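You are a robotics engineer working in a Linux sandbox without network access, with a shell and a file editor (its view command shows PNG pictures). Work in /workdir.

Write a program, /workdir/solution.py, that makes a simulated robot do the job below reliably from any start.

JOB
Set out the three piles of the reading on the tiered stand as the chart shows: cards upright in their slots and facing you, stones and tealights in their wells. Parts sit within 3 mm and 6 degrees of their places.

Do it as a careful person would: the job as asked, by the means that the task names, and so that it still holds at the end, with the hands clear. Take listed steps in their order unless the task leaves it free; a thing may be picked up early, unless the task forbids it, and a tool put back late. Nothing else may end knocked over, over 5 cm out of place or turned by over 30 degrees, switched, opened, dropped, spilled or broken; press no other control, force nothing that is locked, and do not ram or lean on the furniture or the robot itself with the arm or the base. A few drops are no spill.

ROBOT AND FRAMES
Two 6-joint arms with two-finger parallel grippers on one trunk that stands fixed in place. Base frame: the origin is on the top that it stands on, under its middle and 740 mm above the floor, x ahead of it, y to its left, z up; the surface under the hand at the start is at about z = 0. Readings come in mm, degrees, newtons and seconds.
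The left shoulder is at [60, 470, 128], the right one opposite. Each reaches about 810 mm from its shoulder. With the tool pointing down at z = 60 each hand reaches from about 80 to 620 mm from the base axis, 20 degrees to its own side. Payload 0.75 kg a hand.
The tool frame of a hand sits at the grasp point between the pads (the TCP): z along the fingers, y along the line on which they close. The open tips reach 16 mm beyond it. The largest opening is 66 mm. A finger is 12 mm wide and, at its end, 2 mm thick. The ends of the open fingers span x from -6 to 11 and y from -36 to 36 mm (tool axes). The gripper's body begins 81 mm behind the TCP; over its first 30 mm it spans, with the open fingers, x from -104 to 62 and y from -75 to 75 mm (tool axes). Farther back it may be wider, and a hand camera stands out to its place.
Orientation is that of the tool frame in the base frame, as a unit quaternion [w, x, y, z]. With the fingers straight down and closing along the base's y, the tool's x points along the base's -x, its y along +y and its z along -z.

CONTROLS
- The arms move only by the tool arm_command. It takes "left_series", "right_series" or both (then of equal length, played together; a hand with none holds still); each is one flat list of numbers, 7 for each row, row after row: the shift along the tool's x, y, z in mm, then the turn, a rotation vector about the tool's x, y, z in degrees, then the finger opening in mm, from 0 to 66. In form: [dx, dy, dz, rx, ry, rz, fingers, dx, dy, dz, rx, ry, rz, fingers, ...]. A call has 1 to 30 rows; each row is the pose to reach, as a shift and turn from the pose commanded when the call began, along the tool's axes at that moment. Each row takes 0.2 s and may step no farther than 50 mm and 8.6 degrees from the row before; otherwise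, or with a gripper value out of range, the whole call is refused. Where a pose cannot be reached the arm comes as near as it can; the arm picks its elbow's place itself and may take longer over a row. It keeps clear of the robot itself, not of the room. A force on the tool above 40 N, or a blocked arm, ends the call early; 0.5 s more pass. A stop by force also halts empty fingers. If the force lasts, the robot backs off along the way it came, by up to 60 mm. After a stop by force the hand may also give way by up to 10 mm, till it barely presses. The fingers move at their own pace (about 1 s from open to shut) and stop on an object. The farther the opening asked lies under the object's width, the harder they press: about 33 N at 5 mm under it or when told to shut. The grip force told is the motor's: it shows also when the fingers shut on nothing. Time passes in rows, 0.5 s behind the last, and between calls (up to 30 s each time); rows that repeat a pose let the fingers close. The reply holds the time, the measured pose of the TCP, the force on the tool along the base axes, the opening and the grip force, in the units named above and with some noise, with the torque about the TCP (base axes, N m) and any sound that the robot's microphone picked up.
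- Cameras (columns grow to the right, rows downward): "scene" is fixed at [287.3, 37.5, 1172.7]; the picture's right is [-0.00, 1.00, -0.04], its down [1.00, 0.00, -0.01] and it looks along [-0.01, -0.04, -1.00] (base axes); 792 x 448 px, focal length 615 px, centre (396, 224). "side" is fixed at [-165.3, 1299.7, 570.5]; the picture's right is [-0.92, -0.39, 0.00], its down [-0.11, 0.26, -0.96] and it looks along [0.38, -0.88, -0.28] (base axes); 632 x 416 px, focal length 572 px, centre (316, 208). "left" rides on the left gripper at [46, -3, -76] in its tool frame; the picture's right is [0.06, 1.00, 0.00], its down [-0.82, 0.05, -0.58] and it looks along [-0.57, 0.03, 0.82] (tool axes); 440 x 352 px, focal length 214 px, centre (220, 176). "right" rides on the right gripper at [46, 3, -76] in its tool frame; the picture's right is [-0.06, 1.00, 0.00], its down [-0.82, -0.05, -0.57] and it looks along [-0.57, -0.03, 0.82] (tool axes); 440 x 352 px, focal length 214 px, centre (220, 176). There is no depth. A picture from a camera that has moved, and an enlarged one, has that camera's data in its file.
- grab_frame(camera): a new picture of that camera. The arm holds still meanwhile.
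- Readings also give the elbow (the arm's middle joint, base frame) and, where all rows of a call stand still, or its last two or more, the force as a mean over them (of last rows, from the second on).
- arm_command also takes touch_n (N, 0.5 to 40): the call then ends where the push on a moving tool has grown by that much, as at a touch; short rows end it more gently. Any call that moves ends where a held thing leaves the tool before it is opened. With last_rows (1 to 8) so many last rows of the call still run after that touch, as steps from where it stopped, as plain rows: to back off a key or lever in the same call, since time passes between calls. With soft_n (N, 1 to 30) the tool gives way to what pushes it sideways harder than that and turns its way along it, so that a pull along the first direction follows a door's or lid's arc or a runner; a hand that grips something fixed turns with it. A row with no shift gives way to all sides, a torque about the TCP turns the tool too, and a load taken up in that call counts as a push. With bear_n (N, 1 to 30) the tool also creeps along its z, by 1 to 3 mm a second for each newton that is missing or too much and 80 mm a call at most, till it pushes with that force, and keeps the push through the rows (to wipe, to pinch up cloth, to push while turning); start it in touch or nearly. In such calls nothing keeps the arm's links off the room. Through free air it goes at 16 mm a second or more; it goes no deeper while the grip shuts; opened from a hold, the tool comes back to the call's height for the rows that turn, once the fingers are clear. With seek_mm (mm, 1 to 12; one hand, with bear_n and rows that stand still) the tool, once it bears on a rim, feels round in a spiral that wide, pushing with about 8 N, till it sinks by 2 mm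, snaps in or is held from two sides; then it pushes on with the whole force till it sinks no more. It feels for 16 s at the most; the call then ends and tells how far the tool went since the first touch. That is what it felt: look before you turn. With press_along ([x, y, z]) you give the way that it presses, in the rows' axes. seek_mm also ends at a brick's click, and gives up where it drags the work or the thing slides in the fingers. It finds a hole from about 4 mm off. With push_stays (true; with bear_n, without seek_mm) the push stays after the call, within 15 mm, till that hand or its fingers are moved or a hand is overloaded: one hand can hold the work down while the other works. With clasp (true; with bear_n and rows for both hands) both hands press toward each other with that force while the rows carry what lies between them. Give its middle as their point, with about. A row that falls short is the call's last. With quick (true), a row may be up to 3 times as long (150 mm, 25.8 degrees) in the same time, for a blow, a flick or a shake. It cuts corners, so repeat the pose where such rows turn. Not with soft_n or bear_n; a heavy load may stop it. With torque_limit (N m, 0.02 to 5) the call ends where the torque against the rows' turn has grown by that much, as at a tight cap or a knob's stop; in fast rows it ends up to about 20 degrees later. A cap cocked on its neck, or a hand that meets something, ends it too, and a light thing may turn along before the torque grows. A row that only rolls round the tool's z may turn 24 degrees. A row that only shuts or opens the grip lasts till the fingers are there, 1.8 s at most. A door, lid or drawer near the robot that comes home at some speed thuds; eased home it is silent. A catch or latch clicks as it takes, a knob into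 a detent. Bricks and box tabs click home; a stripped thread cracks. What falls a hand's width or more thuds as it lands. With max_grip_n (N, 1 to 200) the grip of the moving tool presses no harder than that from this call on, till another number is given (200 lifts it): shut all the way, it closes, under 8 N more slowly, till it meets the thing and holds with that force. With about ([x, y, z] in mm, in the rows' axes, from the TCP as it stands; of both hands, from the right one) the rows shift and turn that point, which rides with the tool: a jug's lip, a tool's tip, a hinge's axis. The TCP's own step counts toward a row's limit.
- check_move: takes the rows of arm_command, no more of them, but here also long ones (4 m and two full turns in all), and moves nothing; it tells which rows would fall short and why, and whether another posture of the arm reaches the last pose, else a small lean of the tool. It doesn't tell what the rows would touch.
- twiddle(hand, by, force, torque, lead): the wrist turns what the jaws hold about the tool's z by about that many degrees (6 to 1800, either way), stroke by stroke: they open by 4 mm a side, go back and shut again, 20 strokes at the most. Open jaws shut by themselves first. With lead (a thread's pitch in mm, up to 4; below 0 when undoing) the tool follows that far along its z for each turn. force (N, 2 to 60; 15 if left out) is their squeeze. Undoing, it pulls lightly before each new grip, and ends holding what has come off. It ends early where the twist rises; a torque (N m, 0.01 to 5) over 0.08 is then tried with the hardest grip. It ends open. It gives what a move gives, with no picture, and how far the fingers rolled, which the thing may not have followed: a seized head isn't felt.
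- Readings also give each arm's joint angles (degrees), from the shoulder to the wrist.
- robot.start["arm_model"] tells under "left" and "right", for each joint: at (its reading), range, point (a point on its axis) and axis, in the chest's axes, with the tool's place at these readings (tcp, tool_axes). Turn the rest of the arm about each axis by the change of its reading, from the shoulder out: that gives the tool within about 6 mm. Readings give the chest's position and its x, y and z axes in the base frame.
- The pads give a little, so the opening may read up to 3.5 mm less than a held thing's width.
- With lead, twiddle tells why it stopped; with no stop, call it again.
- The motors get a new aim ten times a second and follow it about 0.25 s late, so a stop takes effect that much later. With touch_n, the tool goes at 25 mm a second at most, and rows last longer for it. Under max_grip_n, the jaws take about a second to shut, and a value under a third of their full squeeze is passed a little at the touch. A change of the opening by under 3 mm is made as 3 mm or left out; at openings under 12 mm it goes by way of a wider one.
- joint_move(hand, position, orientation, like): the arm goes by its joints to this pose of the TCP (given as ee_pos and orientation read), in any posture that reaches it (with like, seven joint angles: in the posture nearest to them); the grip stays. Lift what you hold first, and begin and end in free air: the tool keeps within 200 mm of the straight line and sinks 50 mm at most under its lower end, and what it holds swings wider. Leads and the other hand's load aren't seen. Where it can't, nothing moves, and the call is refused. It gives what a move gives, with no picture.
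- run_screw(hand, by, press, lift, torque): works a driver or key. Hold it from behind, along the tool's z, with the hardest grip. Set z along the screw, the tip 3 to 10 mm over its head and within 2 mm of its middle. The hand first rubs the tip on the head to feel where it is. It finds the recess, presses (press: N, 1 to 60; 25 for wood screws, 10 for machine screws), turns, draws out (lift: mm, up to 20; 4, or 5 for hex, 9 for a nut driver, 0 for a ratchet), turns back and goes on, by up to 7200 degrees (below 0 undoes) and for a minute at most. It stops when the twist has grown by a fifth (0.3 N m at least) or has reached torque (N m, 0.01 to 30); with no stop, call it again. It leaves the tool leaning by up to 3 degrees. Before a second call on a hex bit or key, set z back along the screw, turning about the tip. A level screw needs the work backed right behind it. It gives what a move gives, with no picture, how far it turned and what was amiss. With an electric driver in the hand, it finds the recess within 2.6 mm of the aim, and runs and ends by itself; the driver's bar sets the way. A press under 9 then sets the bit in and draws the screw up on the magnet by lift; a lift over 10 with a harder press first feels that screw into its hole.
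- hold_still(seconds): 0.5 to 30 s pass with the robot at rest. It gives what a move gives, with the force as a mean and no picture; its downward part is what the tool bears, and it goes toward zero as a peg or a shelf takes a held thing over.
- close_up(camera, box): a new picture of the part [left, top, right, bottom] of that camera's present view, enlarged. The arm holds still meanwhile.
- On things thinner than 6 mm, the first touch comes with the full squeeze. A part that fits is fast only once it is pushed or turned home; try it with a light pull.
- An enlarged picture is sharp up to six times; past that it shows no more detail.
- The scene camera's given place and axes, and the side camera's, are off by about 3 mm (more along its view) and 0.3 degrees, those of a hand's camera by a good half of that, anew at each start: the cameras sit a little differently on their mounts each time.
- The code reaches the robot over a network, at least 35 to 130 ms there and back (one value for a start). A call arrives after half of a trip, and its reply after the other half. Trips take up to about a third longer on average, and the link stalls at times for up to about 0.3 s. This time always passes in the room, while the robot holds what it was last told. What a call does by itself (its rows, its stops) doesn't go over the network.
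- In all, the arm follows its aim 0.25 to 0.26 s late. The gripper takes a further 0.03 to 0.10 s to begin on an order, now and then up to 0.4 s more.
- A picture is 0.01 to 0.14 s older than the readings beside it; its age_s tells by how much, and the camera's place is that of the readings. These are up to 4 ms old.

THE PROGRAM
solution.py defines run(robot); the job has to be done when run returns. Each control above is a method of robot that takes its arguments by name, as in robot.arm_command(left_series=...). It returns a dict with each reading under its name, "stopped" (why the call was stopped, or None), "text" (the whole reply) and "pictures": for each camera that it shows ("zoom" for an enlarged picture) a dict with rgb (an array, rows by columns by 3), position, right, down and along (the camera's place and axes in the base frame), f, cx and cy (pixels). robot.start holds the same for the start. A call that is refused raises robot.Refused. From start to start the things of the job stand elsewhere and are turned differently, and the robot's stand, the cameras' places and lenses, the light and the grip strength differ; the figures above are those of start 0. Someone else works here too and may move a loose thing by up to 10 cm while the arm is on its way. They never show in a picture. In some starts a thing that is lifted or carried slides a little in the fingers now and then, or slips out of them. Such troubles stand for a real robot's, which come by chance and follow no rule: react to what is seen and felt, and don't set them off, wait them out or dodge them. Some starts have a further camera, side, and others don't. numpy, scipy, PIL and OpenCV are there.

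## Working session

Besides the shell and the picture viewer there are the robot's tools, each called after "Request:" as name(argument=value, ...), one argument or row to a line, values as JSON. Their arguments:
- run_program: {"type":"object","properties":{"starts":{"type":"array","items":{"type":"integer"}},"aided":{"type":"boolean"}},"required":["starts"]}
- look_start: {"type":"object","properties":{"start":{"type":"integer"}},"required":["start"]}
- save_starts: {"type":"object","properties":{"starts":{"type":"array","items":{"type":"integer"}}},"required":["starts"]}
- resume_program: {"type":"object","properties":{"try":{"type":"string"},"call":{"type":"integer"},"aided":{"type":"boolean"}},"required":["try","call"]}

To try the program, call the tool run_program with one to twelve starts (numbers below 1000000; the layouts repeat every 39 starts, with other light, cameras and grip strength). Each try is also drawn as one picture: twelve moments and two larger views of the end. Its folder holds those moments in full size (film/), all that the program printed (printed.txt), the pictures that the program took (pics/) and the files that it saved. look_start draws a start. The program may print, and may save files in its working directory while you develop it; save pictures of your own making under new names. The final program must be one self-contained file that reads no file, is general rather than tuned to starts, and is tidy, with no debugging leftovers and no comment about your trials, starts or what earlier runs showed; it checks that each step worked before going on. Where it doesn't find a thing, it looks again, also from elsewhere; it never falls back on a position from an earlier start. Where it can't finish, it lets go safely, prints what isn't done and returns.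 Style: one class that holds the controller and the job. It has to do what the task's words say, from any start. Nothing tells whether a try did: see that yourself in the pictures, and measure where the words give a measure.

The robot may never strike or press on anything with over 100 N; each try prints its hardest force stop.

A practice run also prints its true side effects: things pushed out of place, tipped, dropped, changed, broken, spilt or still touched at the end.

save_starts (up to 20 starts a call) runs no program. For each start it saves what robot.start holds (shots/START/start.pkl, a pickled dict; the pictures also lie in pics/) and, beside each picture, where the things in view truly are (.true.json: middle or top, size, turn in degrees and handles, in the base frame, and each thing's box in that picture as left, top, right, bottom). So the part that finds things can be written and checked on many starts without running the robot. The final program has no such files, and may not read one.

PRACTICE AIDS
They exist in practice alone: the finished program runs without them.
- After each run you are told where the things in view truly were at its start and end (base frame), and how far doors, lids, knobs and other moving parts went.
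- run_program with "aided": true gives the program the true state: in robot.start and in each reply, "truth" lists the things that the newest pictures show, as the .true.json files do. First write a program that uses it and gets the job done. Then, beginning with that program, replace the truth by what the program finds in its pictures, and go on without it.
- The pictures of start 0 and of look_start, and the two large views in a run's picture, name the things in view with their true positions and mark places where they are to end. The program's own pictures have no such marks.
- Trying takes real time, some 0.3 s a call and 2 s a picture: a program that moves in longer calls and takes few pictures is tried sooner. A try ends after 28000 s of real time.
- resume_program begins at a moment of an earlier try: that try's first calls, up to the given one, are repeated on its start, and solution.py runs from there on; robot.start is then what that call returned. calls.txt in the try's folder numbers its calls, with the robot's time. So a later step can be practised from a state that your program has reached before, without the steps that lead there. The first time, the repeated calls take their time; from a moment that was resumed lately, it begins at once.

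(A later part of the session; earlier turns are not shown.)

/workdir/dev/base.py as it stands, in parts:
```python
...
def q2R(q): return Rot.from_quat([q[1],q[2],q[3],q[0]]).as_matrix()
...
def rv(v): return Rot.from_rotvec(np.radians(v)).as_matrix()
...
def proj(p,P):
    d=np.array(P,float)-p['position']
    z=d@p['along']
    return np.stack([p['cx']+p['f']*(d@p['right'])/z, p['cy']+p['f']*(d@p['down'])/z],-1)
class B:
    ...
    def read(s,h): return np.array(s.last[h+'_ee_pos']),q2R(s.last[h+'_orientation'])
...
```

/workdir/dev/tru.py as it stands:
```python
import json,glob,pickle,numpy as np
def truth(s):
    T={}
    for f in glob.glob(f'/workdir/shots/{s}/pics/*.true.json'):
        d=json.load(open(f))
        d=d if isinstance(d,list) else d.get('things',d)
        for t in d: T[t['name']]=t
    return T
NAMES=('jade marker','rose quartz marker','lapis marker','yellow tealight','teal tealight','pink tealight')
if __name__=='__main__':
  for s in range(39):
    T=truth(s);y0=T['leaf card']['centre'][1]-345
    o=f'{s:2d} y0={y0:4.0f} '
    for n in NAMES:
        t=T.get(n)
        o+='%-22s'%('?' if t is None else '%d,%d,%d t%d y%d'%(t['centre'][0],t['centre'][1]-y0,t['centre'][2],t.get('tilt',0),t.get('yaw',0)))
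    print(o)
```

```bash
cd /workdir; python3 - <<'E'
import pickle,numpy as np,cv2
L=pickle.load(open('runs/006_start4/log.pkl','rb'))['log']
ims=[L[i]['pic']['rgb'][:,:,::-1] for i in(42,47,52,45,50,55,43,49,53)]
cv2.imwrite('view/a.png',np.vstack([np.hstack(ims[i:i+3]) for i in(0,3,6)]))
ims=[cv2.imread(f'runs/004_start3/pics/00{i}_zoom.png') for i in range(1,8)]
ims=[cv2.copyMakeBorder(i,0,448-i.shape[0],0,792-i.shape[1],0) for i in ims]
cv2.imwrite('view/b.png',np.vstack([np.hstack(ims[i:i+2]) for i in(0,2,4)]))
E
```

```text
(no output)
```

View /workdir/view/a.png

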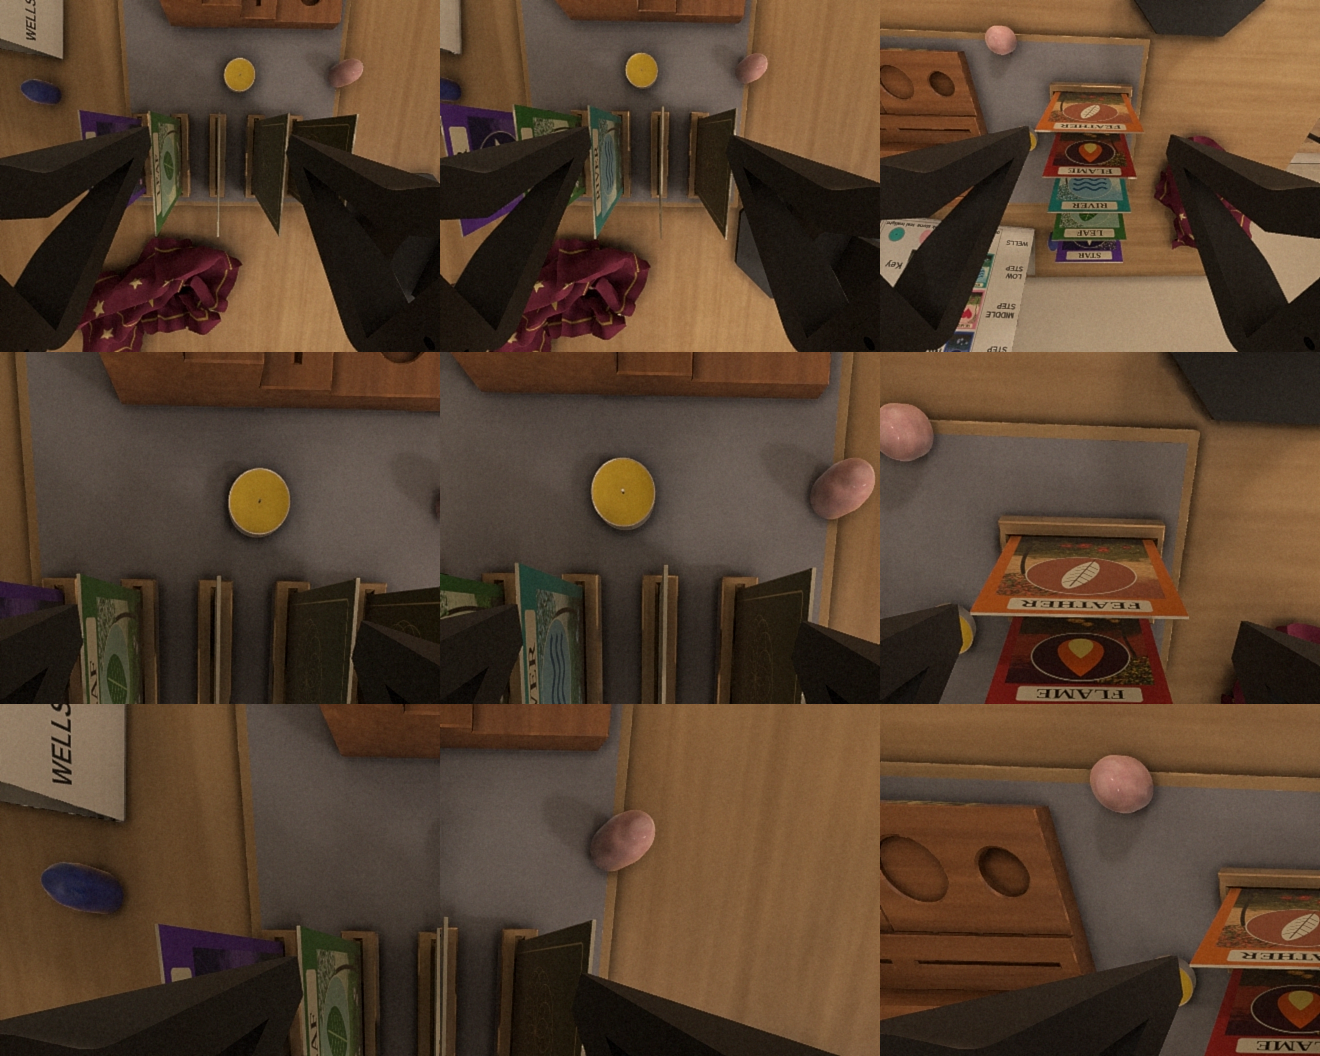

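View /workdir/view/b.png

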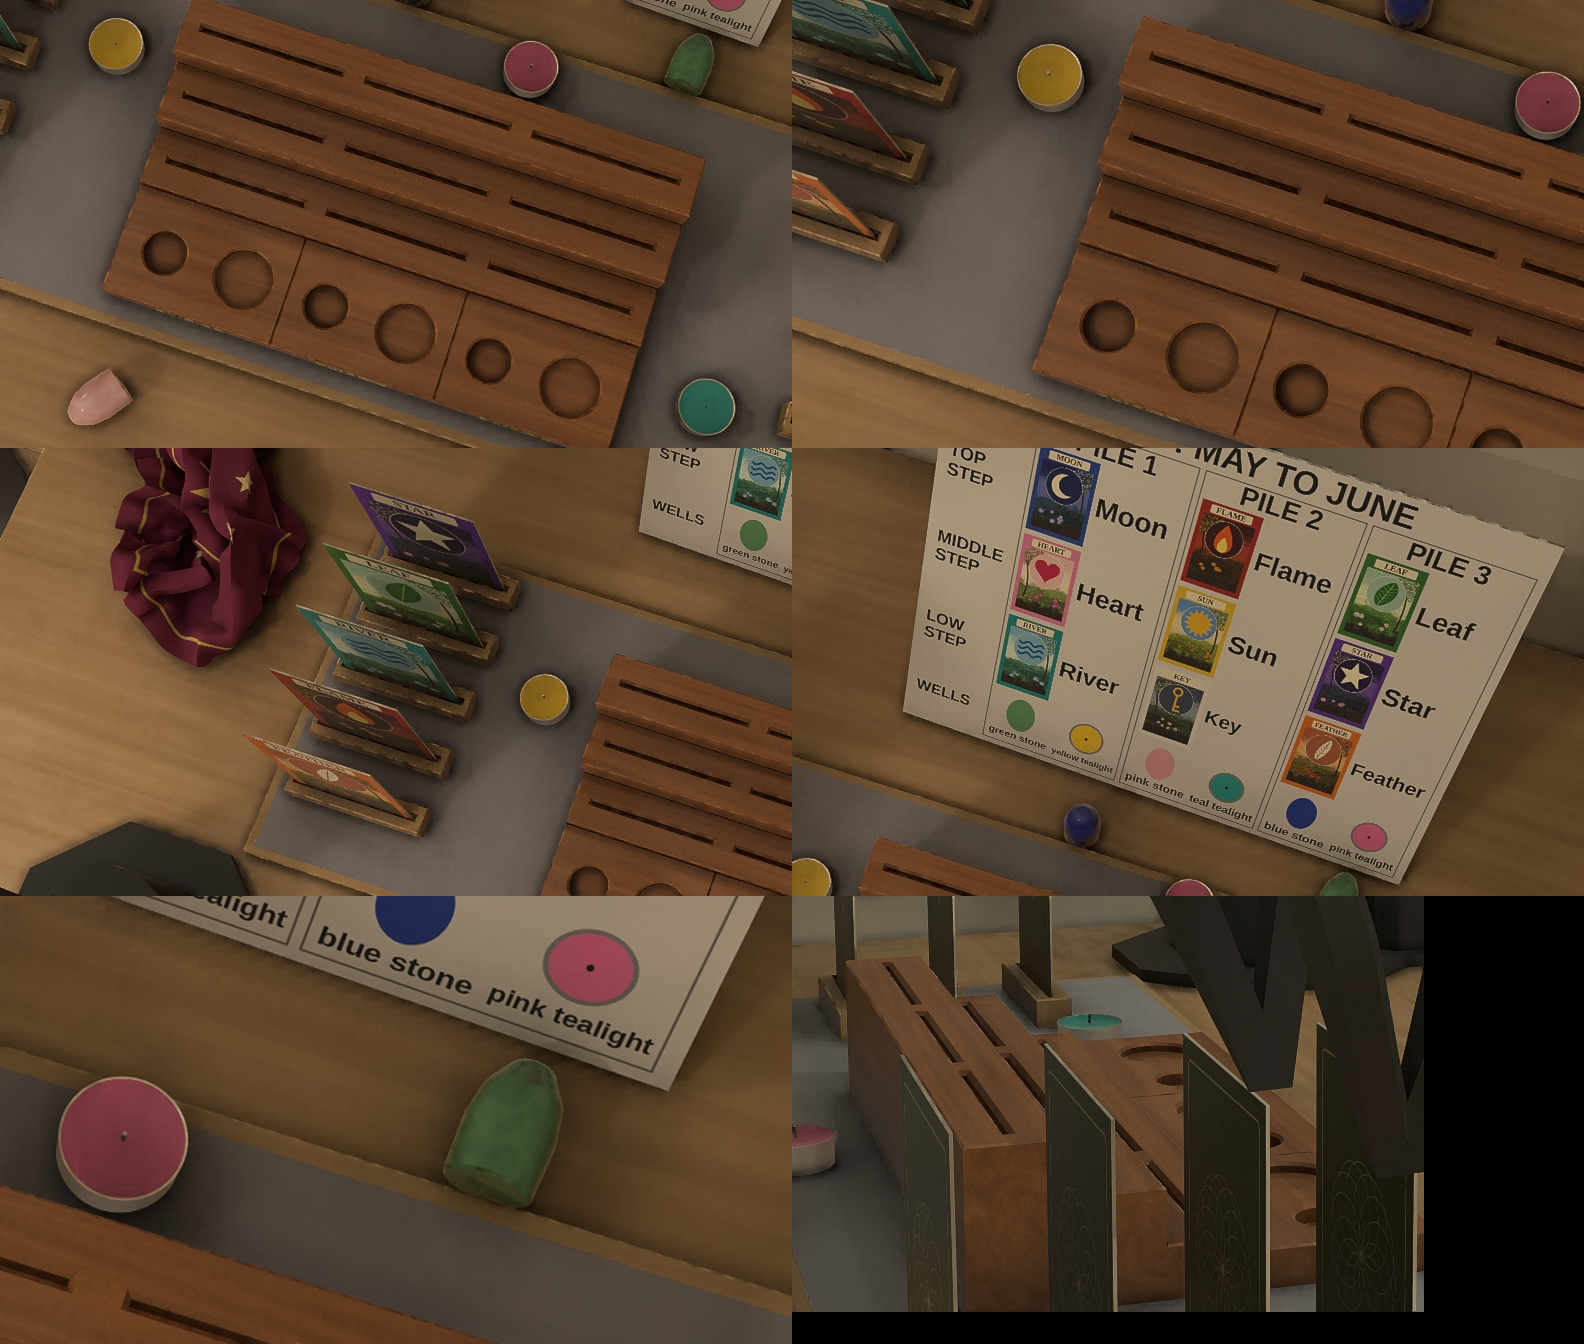

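```bash
cd /workdir; cat start0/pics/000_left.json; echo; python3 - <<'E'
import pickle,numpy as np,cv2,sys
sys.path.insert(0,'dev')
from base import *
np.set_printoptions(suppress=True,precision=2,linewidth=200)
L=pickle.load(open('runs/006_start4/log.pkl','rb'))['log']
ims=[np.clip(255*(L[i]['pic']['rgb'][:,:,::-1]/255.)**0.55,0,255).astype('u1') for i in(46,57,58,51,68,69)]
cv2.imwrite('view/a.png',np.vstack([np.hstack(ims[i:i+3]) for i in(0,3)]))
for h in('left','right'):
    P=np.array([pickle.load(open(f'shots/{s}/start.pkl','rb'))[h+'_ee_pos'] for s in range(40)]);print(h,P.min(0),P.max(0))
    A=[]
    for s in range(40):
        d=pickle.load(open(f'shots/{s}/start.pkl','rb'));p=d['pictures'][h];tp=np.array(d[h+'_ee_pos']);tR=q2R(d[h+'_orientation'])
        R=np.array([p['right'],p['down'],p['along']]).T
        A.append(np.r_[tR.T@(p['position']-tp),np.degrees(Rot.from_matrix(tR.T@R).as_rotvec()),p['f'],d['chest position']])
    A=np.array(A);print(A.mean(0),A.std(0))
E
```

```text
{"position": [345.5, 620.4, 303.4], "right": [-0.0671, 0.9977, -0.0059], "down": [0.8306, 0.0591, 0.5538], "along": [0.5528, 0.0322, -0.8327], "f": 213.8, "cx": 220.0, "cy": 176.0, "age_s": 0.041}
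left [285.5   5.4 201.7] [400.1 644.6 323.8]
[ 46.44  -2.78 -76.59 -28.06 -26.47  83.64 213.8    0.01   0.01 128.01] [0.56 0.47 0.16 0.09 0.07 0.05 0.   0.1  0.1  0.11]
right [ 247.2 -469.   237.8] [ 409.2 -210.5  353.2]
[ 46.48   2.7  -75.85 -26.88 -28.56  90.23 213.8    0.01   0.01 128.01] [0.74 0.81 0.15 0.08 0.07 0.06 0.   0.1  0.1  0.11]
```

View /workdir/view/a.png

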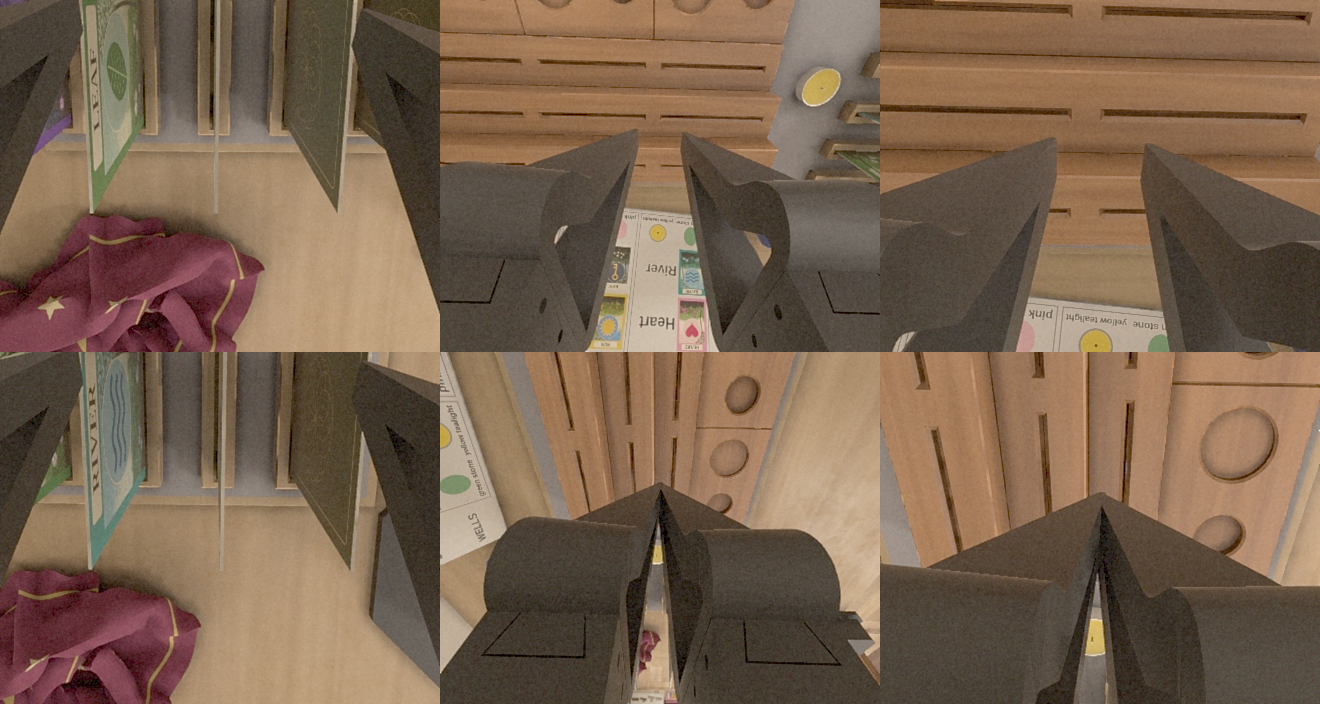

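```bash
cd /workdir; python3 - <<'E'
import pickle,numpy as np,cv2,sys
sys.path.insert(0,'dev')
from base import *
np.set_printoptions(suppress=True,precision=2,linewidth=200)
for run in('005_start3','005_start4'):
  D=pickle.load(open(f'runs/{run}/log.pkl','rb'))
  for h in('left','right'):
    A=[];K=[]
    for d,p in [(D['start'],D['start']['pictures'][h])]+[(l['read'],l['pic']) for l in D['log'] if l['cam']==h]:
        tp=np.array(d[h+'_ee_pos']);tR=q2R(d[h+'_orientation'])
        R=np.array([p['right'],p['down'],p['along']]).T
        A.append(np.r_[tR.T@(p['position']-tp),np.degrees(Rot.from_matrix(tR.T@R).as_rotvec())])
        sg=1 if h=='left' else -1
        j=np.array(d[h+'_joint angles']);a,s,e,r,pp,t=-sg*j[0],j[1],j[3],-sg*j[4],j[5],-sg*j[6]
        R1=rv([0,0,a]);R3=R1@rv([0,s+e-90,0]);Rt=R3@rv([r,0,0])@rv([0,pp+90,0])@rv([0,0,t])
        P=np.array([60,sg*470,128])+R1@rv([0,s,0])@[60,0,300]+R3@[300,0,0]+Rt@[0,0,200]
        K.append(np.r_[tR.T@(P-tp),P-tp,np.degrees(Rot.from_matrix(tR.T@Rt).as_rotvec())])
    A=np.array(A);K=np.array(K);print(run,h,A[0],A[1:].mean(0),A[1:].std(0));print('   fk',K.mean(0),K.std(0))
    m=D['start']['arm_model'][h];P=np.array(m['point']);print(np.linalg.norm(P[3]-P[1]),np.linalg.norm(P[5]-P[3]),np.linalg.norm(m['tcp']-P[5]))
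print(A[:8])
E
```

```text
005_start3 left [ 47.06  -2.83 -76.57 -27.97 -26.56  83.61] [ 46.72  -2.63 -76.45 -28.06 -26.48  83.58] [0.36 0.52 0.16 0.07 0.06 0.05]
   fk [-0.09 -0.15  0.5   0.24 -0.31 -0.47  0.01  0.04  0.05] [0.31 0.29 0.25 0.22 0.2  0.27 0.07 0.06 0.05]
305.89903563103957 299.9997999999333 199.7716196059891
005_start3 right [ 46.86   3.38 -75.7  -26.91 -28.66  90.09] [ 46.82   2.79 -75.82 -26.87 -28.53  90.15] [0.48 0.72 0.26 0.07 0.06 0.05]
   fk [ 0.04  0.18  0.45  0.19  0.38 -0.39  0.    0.07 -0.05] [0.35 0.24 0.28 0.18 0.23 0.3  0.07 0.06 0.05]
305.9375426455537 300.07109157664615 199.73707717897548
005_start4 left [ 46.11  -2.04 -76.61 -28.14 -26.42  83.74] [ 46.24  -2.42 -76.71 -28.12 -26.48  83.72] [0.55 0.47 0.19 0.1  0.11 0.07]
   fk [ 0.01 -0.17  0.53  0.17 -0.43 -0.48  0.01  0.04  0.04] [0.34 0.34 0.36 0.25 0.21 0.35 0.1  0.07 0.06]
305.9409420133239 299.9554800299538 199.77594950343746
005_start4 right [ 45.46   3.43 -75.69 -26.91 -28.59  90.34] [ 46.07   3.29 -75.73 -26.9  -28.51  90.29] [0.75 0.72 0.19 0.08 0.1  0.05]
   fk [-0.01  0.2   0.34  0.15  0.34 -0.31  0.01  0.05 -0.07] [0.35 0.3  0.23 0.21 0.28 0.25 0.05 0.05 0.05]
305.92028373417804 300.03084841395895 199.73254617112354
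[[ 45.46   3.43 -75.69 -26.91 -28.59  90.34]
 [ 45.56   3.63 -75.67 -26.99 -28.54  90.28]
 [ 45.35   3.68 -75.76 -27.01 -28.47  90.31]
 [ 45.41   3.42 -75.9  -26.88 -28.48  90.34]
 [ 45.62   3.57 -75.61 -26.87 -28.57  90.31]
 [ 45.35   2.77 -75.81 -27.03 -28.5   90.33]
 [ 45.31   2.31 -75.94 -27.02 -28.61  90.29]
 [ 45.54   1.88 -75.9  -26.87 -28.67  90.21]]
```

```bash
cd /workdir; cat > dev/chart.py <<'E'
import sys; sys.path.insert(0,'/workdir/dev')
from base import *
from tru import truth
def rectc(p,x0,lean,y0,s=1,ur=(-260,260),vr=(-20,340)):
    u=np.arange(ur[1],ur[0],-1/s);v=np.arange(vr[1],vr[0],-1/s);U,V=np.meshgrid(u,v);a=np.radians(lean)
    P=np.stack([x0+V*np.sin(a),y0+U,V*np.cos(a)],-1);q=(proj(p,P)-.5).astype('f4')
    return cv2.remap(p['rgb'],q[...,0],q[...,1],cv2.INTER_CUBIC)
if __name__=='__main__':
    D={s:pickle.load(open(f'shots/{s}/start.pkl','rb')) for s in range(40)}
    Y={s:truth(s)['leaf card']['centre'][1]-345 for s in D}
    best=[]
    for lean in range(10,50,2):
      for x0 in range(490,525,3):
        sc=[]
        for s in range(0,40,3):
            a,b=[cv2.GaussianBlur(rectc(D[s]['pictures'][c],x0,lean,Y[s],.5,(-170,210),(10,230)).astype('f4').mean(2),(0,0),1.5) for c in('scene','side')]
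            m=(cv2.erode(a,np.ones((21,21)))>8)&(cv2.erode(b,np.ones((21,21)))>8)
            a-=cv2.GaussianBlur(a,(0,0),6);b-=cv2.GaussianBlur(b,(0,0),6)
            if m.sum()>3000: sc.append(np.corrcoef(a[m],b[m])[0,1])
        if sc:best.append((np.mean(sc),x0,lean,len(sc)))
    best.sort(reverse=True);print(best[:5]);_,x0,lean,_=best[0]
    ims=[rectc(D[s]['pictures']['scene'],x0,lean,Y[s],.75) for s in range(1,21)]
    cv2.imwrite('view/a.png',np.vstack([np.hstack(ims[i:i+4]) for i in range(0,20,4)])[:,:,::-1])
E
python3 dev/chart.py
```

```text
[(np.float64(0.20897227551689856), 508, 30, 14), (np.float64(0.1935406268314433), 505, 32, 14), (np.float64(0.188314092588755), 517, 28, 14), (np.float64(0.18706212685314522), 511, 30, 14), (np.float64(0.18250316296068997), 514, 30, 14)]
```

View /workdir/view/a.png

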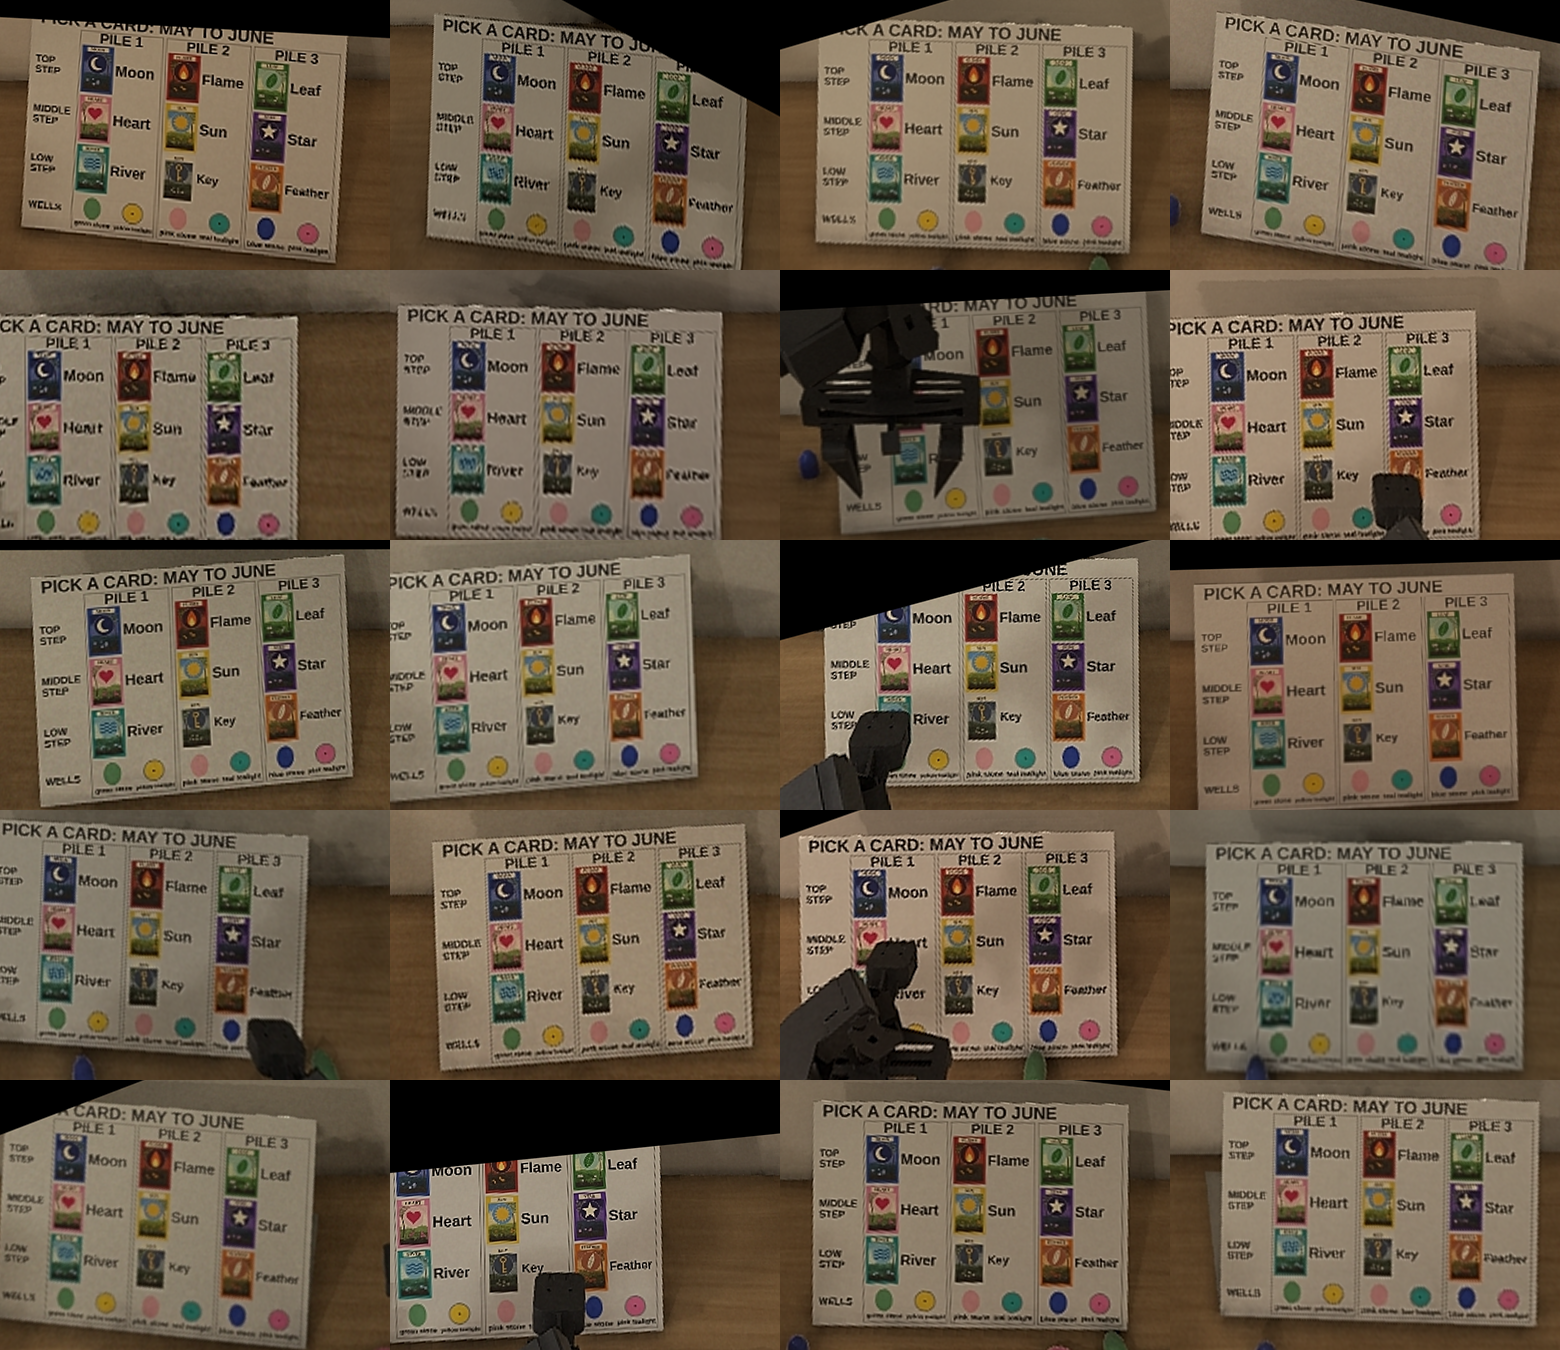

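```bash
cd /workdir; cat > dev/chart2.py <<'E'
import sys; sys.path.insert(0,'/workdir/dev')
from chart import *
from scipy.optimize import least_squares
np.set_printoptions(suppress=True,precision=2,linewidth=200)
# corners read off the rectified montage (tile px, scale .75)
C={19:[(33,21),(348,24),(348,249),(33,246)],20:[(53,11),(357,21),(354,240),(49,233)],12:[(23,43),(344,33),(349,261),(28,266)],14:[(42,30),(354,14),(361,242),(51,262)],9:[(31,37),(344,14),(353,237),(41,265)]}
out=[]
for s,c in C.items():
    p=pickle.load(open(f'shots/{s}/start.pkl','rb'))['pictures']['scene'];c=np.array(c)/.75;U=260-c[:,0];V=340-c[:,1]
    q=proj(p,np.c_[508+V*.5,U,V*.866])
    def P(x,uv): return np.array([x[0],x[1],x[2]])+(rv([0,0,x[3]])@rv([0,x[4],0])@np.c_[0*uv[:,0],uv].T).T
    uv=np.array([(210,297),(-210,297),(-210,0),(210,0.)])
    r=least_squares(lambda x:(proj(p,P(x,uv))-q).ravel(),[508,0,0,0,30.]);print(s,r.x,np.abs(r.fun).max(),p['position'],p['f'])
    U,V=np.meshgrid(np.arange(220,-220,-.5),np.arange(305,-10,-.5));g=(proj(p,P(r.x,np.c_[U.ravel(),V.ravel()]))-.5).astype('f4').reshape(*U.shape,2)
    out.append(cv2.remap(p['rgb'],g[...,0],g[...,1],cv2.INTER_CUBIC))
im=np.clip(np.mean(out,0)*1.6,0,255).astype('u1')[:,:,::-1].copy()
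for u in range(200,-201,-20):cv2.line(im,((220-u)*2,0),((220-u)*2,8),(0,0,255));cv2.putText(im,str(u),((220-u)*2-12,20),0,.35,(0,0,255))
for v in range(0,301,20):cv2.line(im,(0,(305-v)*2),(8,(305-v)*2),(0,0,255));cv2.putText(im,str(v),(10,(305-v)*2+4),0,.35,(0,0,255))
cv2.imwrite('view/a.png',im)
E
python3 dev/chart2.py
```

```text
19 [511.57   7.13  11.64  -0.56  31.16] 0.550177210534514 [ -72.7  152.8 1109. ] 555.8
20 [540.67 -24.06 -25.31  -1.8   32.24] 1.2435929993557124 [ -59.9  399.7 1400.3] 615.4
12 [493.04   8.46   8.3    1.67  29.48] 1.4321151676368231 [ -57.8  -17.5 1095.8] 615.2
14 [506.06 -15.78  14.97   3.27  32.54] 1.093894263578136 [  41.1  162.3 1080.1] 449.0
9 [508.64  -5.6   10.25   4.75  31.01] 0.692506235365272 [ -21.9   72.7 1140.6] 580.1
```

View /workdir/view/a.png

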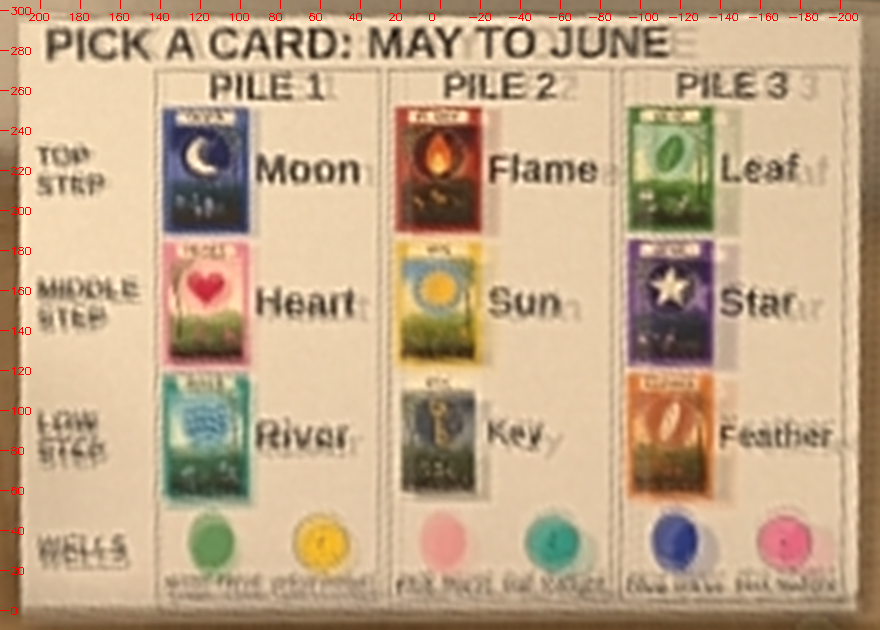

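```bash
mkdir -p /workdir/src; cd /workdir/src; cat > a_geom.py <<'E'
"""Set out a three-pile card reading on the tiered stand, as its chart shows.

Lengths are in mm and angles in degrees.  A pose is a 4 x 4 matrix in the base
frame.  Joint angles run from the shoulder to the tool and are the true ones,
that is, the readings plus the offsets found by looking at the stand.
"""

from types import SimpleNamespace as Record

import cv2
import numpy as np
from scipy.optimize import least_squares, linear_sum_assignment
from scipy.sparse.csgraph import dijkstra
from scipy.spatial.transform import Rotation

# The stand, in its own frame: origin on the table under its middle.
MAT_TOP = 9.0
STAND_FRONT, STAND_HALF_WIDTH = -102.4, 182.0
TRAY_TOP = 27.0
STEP_START, STEP_DEPTH = -23.5, 42.0
STEP_TOPS = (33.0, 58.0, 83.0)
PILE_YS = (118.0, 0.0, -118.0)
SLOT_HALF_LENGTH, SLOT_DEPTH = 50.0, 18.0
WELL_X = -64.4
WELLS = {"stone": Record(y=31.0, radius=15.2, depth=10.0),
         "tealight": Record(y=-27.0, radius=20.2, depth=6.0)}

# The loose things, in their own frames: origin in the middle of the foot.
CARD_WIDTH, CARD_HEIGHT = 97.0, 142.0
RACK_FLOOR = 11.0
HALF_SIZES = {"card": (0.5, CARD_WIDTH / 2, CARD_HEIGHT / 2),
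              "stone": (14.5, 14.5, 21.0), "tealight": (19.5, 19.5, 7.5)}

# The chart, in its own frame: origin in the middle of its lower edge.
CHART_WIDTH, CHART_HEIGHT, CHART_LEAN = 420.0, 297.0, 31.0

# The arms.
UPPER_ARM, ELBOW_SET, FOREARM, HAND = 305.94, 11.31, 300.0, 199.75
JOINT_LOW = np.array([-120.0, -70.0, 30.0, -150.0, 12.0, -168.0])
JOINT_HIGH = np.array([120.0, 64.0, 160.0, 150.0, 116.0, 168.0])
WIDEST = 66.0
UP = np.array([0.0, 0.0, 1.0])


class Trouble(Exception):
    """A step did not work out."""


# --------------------------------------------------------------------------
# Frames

def turn(axis, angle):
    """Rotation matrices about the x (0), y (1) or z (2) axis."""
    angle = np.radians(angle)
    matrix = np.zeros(np.shape(angle) + (3, 3))
    i, j = (axis + 1) % 3, (axis + 2) % 3
    matrix[..., axis, axis] = 1
    matrix[..., i, i] = matrix[..., j, j] = np.cos(angle)
    matrix[..., j, i] = np.sin(angle)
    matrix[..., i, j] = -np.sin(angle)
    return matrix


def rotation(vector):
    return Rotation.from_rotvec(vector, degrees=True).as_matrix()


def rotation_vector(matrix):
    return Rotation.from_matrix(matrix).as_rotvec(degrees=True)


def frame(origin=(0, 0, 0), axes=np.eye(3)):
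    origin, axes = np.asarray(origin, float), np.asarray(axes, float)
    pose = np.zeros(np.broadcast_shapes(origin.shape[:-1], axes.shape[:-2]) + (4, 4))
    pose[..., :3, :3], pose[..., :3, 3], pose[..., 3, 3] = axes, origin, 1
    return pose


def invert(pose):
    return np.linalg.inv(pose)


def place(pose, points):
    """Points of a pose's frame, in the frame that the pose is given in."""
    return np.asarray(points, float) @ pose[:3, :3].T + pose[:3, 3]


def shifted(pose, shift):
    return frame(pose[..., :3, 3] + shift, pose[..., :3, :3])


def nudged(pose, change):
    """A pose shifted and turned along its own axes by six numbers."""
    return pose @ frame(change[:3], rotation(change[3:]))


def difference(pose, other):
    """The six numbers by which pose is nudged to give other."""
    step = invert(pose) @ other
    return np.r_[step[:3, 3], rotation_vector(step[:3, :3])]


def unit(vectors):
    vectors = np.asarray(vectors, float)
    return vectors / (np.linalg.norm(vectors, axis=-1, keepdims=True) + 1e-12)


def angle_between(a, b):
    return np.degrees(np.arccos(np.clip((unit(a) * unit(b)).sum(-1), -1, 1)))


def swing(a, b):
    """The least rotation that takes direction a to direction b."""
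    return rotation(unit(np.cross(a, b)) * angle_between(a, b)[..., None])


def pointing_down(yaw, tilt=0.0):
    """Tool axes for fingers that point down, tilted about their closing line."""
    return turn(2, yaw) @ turn(1, 180.0 + np.asarray(tilt))


# --------------------------------------------------------------------------
# Arm kinematics

def linkage(shoulder, q):
    """Elbow, wrist and tool pose for joint angles of shape (..., 6)."""
    base = turn(2, q[..., 0])
    elbow = shoulder + UPPER_ARM * (base @ turn(1, q[..., 1] + ELBOW_SET))[..., 2]
    forearm = base @ turn(1, q[..., 1] + q[..., 2] - 90)
    wrist = elbow + FOREARM * forearm[..., 0]
    axes = forearm @ turn(0, q[..., 3]) @ turn(1, q[..., 4] + 90) @ turn(2, q[..., 5])
    return elbow, wrist, frame(wrist + HAND * axes[..., 2], axes)


def forward(shoulder, q):
    return linkage(shoulder, q)[2]


def inverse(shoulder, tool):
    """Joint angles, elbow up and wrist bent down, for tool poses."""
    reach = tool[..., :3, 3] - HAND * tool[..., :3, 2] - shoulder
    out, up = np.hypot(reach[..., 0], reach[..., 1]), reach[..., 2]
    span = np.hypot(out, up)
    cosine = (UPPER_ARM ** 2 + span ** 2 - FOREARM ** 2) / (2 * UPPER_ARM * span)
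    upper = np.arctan2(out, up) - np.arccos(np.clip(cosine, -1, 1))
    dip = np.degrees(np.arctan2(UPPER_ARM * np.cos(upper) - up, out - UPPER_ARM * np.sin(upper)))
    base = np.degrees(np.arctan2(reach[..., 1], reach[..., 0]))
    lift = np.degrees(upper) - ELBOW_SET
    hand = np.swapaxes(turn(2, base) @ turn(1, dip), -1, -2) @ tool[..., :3, :3] @ turn(1, -90.0)
    wrist = np.degrees([np.arctan2(hand[..., 1, 0], -hand[..., 2, 0]),
                        np.arccos(np.clip(hand[..., 0, 0], -1, 1)),
                        np.arctan2(hand[..., 0, 1], hand[..., 0, 2])])
    return np.stack([base, lift, dip + 90 - lift, *wrist], axis=-1)


def in_range(q):
    return ((q >= JOINT_LOW) & (q <= JOINT_HIGH)).all(-1)


def shoulder_load(q):
    """Gravity's torque on the shoulder, as a share of that at full stretch."""
    upper = np.sin(np.radians(q[..., 1] + ELBOW_SET))
    lower = np.cos(np.radians(q[..., 1] + q[..., 2] - 90))
    hand = forward(np.zeros(3), q * [0, 1, 1, 1, 1, 1])[..., 0, 2]
    return 0.585 * upper + 0.355 * lower + 0.06 * hand


def droop(q):
    """How far each joint comes to rest from its command, friction aside."""
    sag = np.zeros(q.shape)
    sag[..., 1] = 1.6 * shoulder_load(q) - 0.15
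    sag[..., 2] = 0.55
    return sag


def friction(q):
    """How far each joint trails its command."""
    lag = np.zeros(q.shape) + [0.37, 0.0, 0.55, 0.15, 0.17, 0.3]
    lag[..., 1] = 0.15 + 0.75 * np.abs(shoulder_load(q))
    return lag


# --------------------------------------------------------------------------
# Bodies: the robot is a set of balls (x, y, z, radius), the room a set of solids.

def gripper_balls(width):
    balls = []
    for side in (-1, 1):
        for z in (14.5, 10, 4, -4, -14, -27, -42, -58):
            back = min(16 - z, 56)
            radius, half = max(1.5, 1 + 0.195 * back), 6 + 0.3 * back
            for x in (radius - half, 0, half - radius):
                balls.append((x + 1, side * (width / 2 + radius), z, radius))
        balls += [(x, side * y, -84, 16) for x in (-8, 8) for y in (12, 37, 62)]
        balls += [(x, side * 12, z, 13) for x in (-95, -66) for z in (-101, -124)]
    balls += [(53, 0, -78, 15), (-5, 0, -112, 32), (-42, 0, -112, 22),
              (0, 0, -150, 30), (0, 0, -195, 34)]
    return np.array(balls, float)


def thing_balls(kind):
    if kind == "card":
        across = np.linspace(-0.5, 0.5, 8) * (CARD_WIDTH - 2)
        return np.array([(0, y, z, 1) for y in across
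                         for z in np.linspace(1, CARD_HEIGHT - 1, 11)
                         if z < 2 or abs(y) == across[-1]])
    if kind == "stone":
        return np.array([(0, 0, 13, 14.5), (0, 0, 29, 13)], float)
    around = np.radians(np.arange(0, 360, 45))
    return np.array([(12 * np.cos(a), 12 * np.sin(a), 7.5, 7.5) for a in around])


def arm_balls(shoulder, q, hand_balls):
    """All balls of an arm for joint angles of shape (n, 6), as (n, balls, 4)."""
    elbow, wrist, tool = linkage(shoulder, q)
    along = np.linspace(0, 1, 7)[:-1, None]
    centres = [hand_balls[:, :3] @ np.swapaxes(tool[:, :3, :3], 1, 2) + tool[:, None, :3, 3],
               elbow[:, None] + along * (wrist - elbow)[:, None],
               elbow[:, None] + along[1:4] * (shoulder - elbow)[:, None]]
    radii = np.r_[hand_balls[:, 3], [36] * 9]
    centres = np.concatenate(centres, axis=1)
    return np.dstack([centres, np.broadcast_to(radii, centres.shape[:2])])


def solid(pose, low, high, round_=False):
    """A box, or the cylinder within it, by two corners in a pose's frame."""
    low, high = np.asarray(low, float), np.asarray(high, float)
    return Record(pose=pose @ frame((low + high) / 2), half=(high - low) / 2, round=round_)


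def thing_solid(thing):
    x, y, z = HALF_SIZES[thing.kind]
    return solid(thing.pose, (-x, -y, 0), (x, y, 2 * z), thing.kind != "card")


def stand_solids(stand):
    solids = [solid(stand, (STAND_FRONT, -STAND_HALF_WIDTH, -20),
                    (STEP_START, STAND_HALF_WIDTH, TRAY_TOP))]
    for i, top in enumerate(STEP_TOPS):
        solids.append(solid(stand, (STEP_START + i * STEP_DEPTH, -STAND_HALF_WIDTH, -20),
                            (STEP_START + (i + 1) * STEP_DEPTH, STAND_HALF_WIDTH, top)))
    return solids


def clearance(balls, solids):
    """The least gap to any solid, for each set in balls of shape (n, balls, 4)."""
    gap = np.full(len(balls), 1e3)
    centres, radii = balls[..., :3], balls[..., 3]
    low, high = centres.min((0, 1)), centres.max((0, 1))
    for body in solids:
        extent = np.abs(body.pose[:3, :3]) @ body.half + 80
        if (body.pose[:3, 3] + extent < low).any() or (body.pose[:3, 3] - extent > high).any():
            continue
        x, y, z = np.moveaxis(np.abs((centres - body.pose[:3, 3]) @ body.pose[:3, :3]), -1, 0)
        if body.round:
            out = [np.hypot(x, y) - body.half[0], z - body.half[2]]
        else:
            out = [x - body.half[0], y - body.half[1], z - body.half[2]]
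        outside = np.sqrt(sum(np.maximum(part, 0) ** 2 for part in out))
        inside = np.minimum(np.maximum.reduce(out), 0)
        gap = np.minimum(gap, (outside + inside - radii).min(1))
    return gap


def ball_clearance(balls, others):
    """The least gap to the big balls of another arm."""
    mine, others = balls[:, balls[0, :, 3] > 10], others[others[:, 3] > 4]
    squares = ((mine[..., :3] ** 2).sum(-1)[..., None] + (others[:, :3] ** 2).sum(-1)
               - 2 * mine[..., :3] @ others[:, :3].T)
    return (np.sqrt(np.maximum(squares, 0)) - mine[..., 3:] - others[:, 3]).min((1, 2))


def hidden(eye, points, solids, balls=()):
    """Which points a solid or a ball hides from the eye."""
    result = np.zeros(len(points), bool)
    for body in solids:
        local = invert(body.pose)
        start = place(local, points)
        ray = place(local, eye) - start + 1e-9
        half = np.where(body.half > 3, body.half - 2, body.half)
        a, b = (-half - start) / ray, (half - start) / ray
        enter, leave = np.minimum(a, b).max(1), np.maximum(a, b).min(1)
        result |= (enter < leave) & (leave > 0) & (enter < 1)
    if len(balls):
        centres, radii = balls[:, :3] - eye, 1.35 * balls[:, 3] + 1
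        ahead = np.linalg.norm(centres, axis=1) > radii + 2
        centres, radii = centres[ahead], radii[ahead]
        length = np.linalg.norm(points - eye, axis=1, keepdims=True)
        along = (points - eye) @ centres.T / length
        near = (centres ** 2).sum(1) - along ** 2 < radii ** 2
        result |= (near & (along > 0) & (along < length)).any(1)
    return result

E
cd ..; python3 - <<'E'
exec(open('src/a_geom.py').read())
import pickle
np.set_printoptions(suppress=True,precision=2,linewidth=200)
D=pickle.load(open('runs/005_start3/log.pkl','rb'))
for l in D['log'][1:6]+D['log'][25:29]:
    h=l['cam']
    if h=='scene':continue
    d=l['read'];w,x,y,z=d[h+'_orientation'];T=frame(d[h+'_ee_pos'],Rotation.from_quat([x,y,z,w]).as_matrix());S=np.array([60,470 if h=='left' else -470,128.])
    q=inverse(S,T);qc=inverse(S,frame(*l['cmd'][h]));print(q,d[h+'_joint angles'],np.abs(forward(S,q)-T).max().round(6),q-qc,droop(q)[1],friction(q)[1])
print(pointing_down(0),pointing_down(90,20))
E
```

```text
[-66.24  -2.02  89.88  -0.02  93.52 -66.47] [66.2, -2.0, 0.0, 89.8, 0.0, 93.5, 66.4] 0.0 [ 0.13 -0.1   1.78 -0.02 -0.29 -0.1 ] 0.5664256674075125 0.48582453159727146
[-73.31  29.75  48.58  -0.05 103.12 -73.55] [73.3, 29.9, 0.0, 48.4, 0.0, 103.2, 73.5] 0.0 [ 0.11  0.62  0.98 -0.05 -0.15 -0.13] 1.0185931965738124 0.6977780608939745
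[-71.84  18.79  80.01   0.03  83.13 -71.96] [71.8, 18.9, 0.0, 79.9, 0.0, 83.2, 71.9] 0.0 [-0.28  1.79 -0.2   0.03  0.33 -0.4 ] 0.8774775682299466 0.6316301101077875
[-79.91  15.73  86.69  20.    76.54 -84.55] [79.9, 15.8, 0.0, 86.6, -19.9, 76.5, 84.4] 0.0 [ 0.41  1.59 -0.04 -0.29  0.05  0.09] 0.8331759252065689 0.6108637149405792
[ 80.2   15.61  86.96 -19.81  76.7   84.56] [80.2, 15.7, 0.0, 86.8, -19.8, 76.8, 84.4] 0.0 [-0.12  1.47  0.23  0.48  0.21 -0.09] 0.8306063842762216 0.6096592426294789
[67.69 17.43 77.57  0.01 86.31 37.68] [67.7, 17.5, 0.0, 77.5, 0.0, 86.3, 37.7] 0.0 [ 0.21  0.58  0.99  0.01 -0.26  0.2 ] 0.8637217470182642 0.6251820689148114
[58.21 12.05 77.14 -0.14 92.97 -1.7 ] [58.2, 12.2, 0.0, 77.0, -0.1, 93.1, -1.7] 0.0 [ 0.36  1.49  1.1  -0.14 -0.44  0.45] 0.7854119672380885 0.588474359642854
[ 53.41   9.35  80.12   0.02  92.27 -36.75] [53.5, 9.5, 0.0, 79.9, -0.1, 92.4, -36.8] 0.0 [ 0.28  1.52  0.37  0.02 -0.16  0.12] 0.7452513158724406 0.5696490543152065
[[-1.  0.  0.]
 [ 0.  1.  0.]
 [-0.  0. -1.]] [[-0.   -1.   -0.  ]
 [-0.94  0.   -0.34]
 [ 0.34  0.   -0.94]]
```

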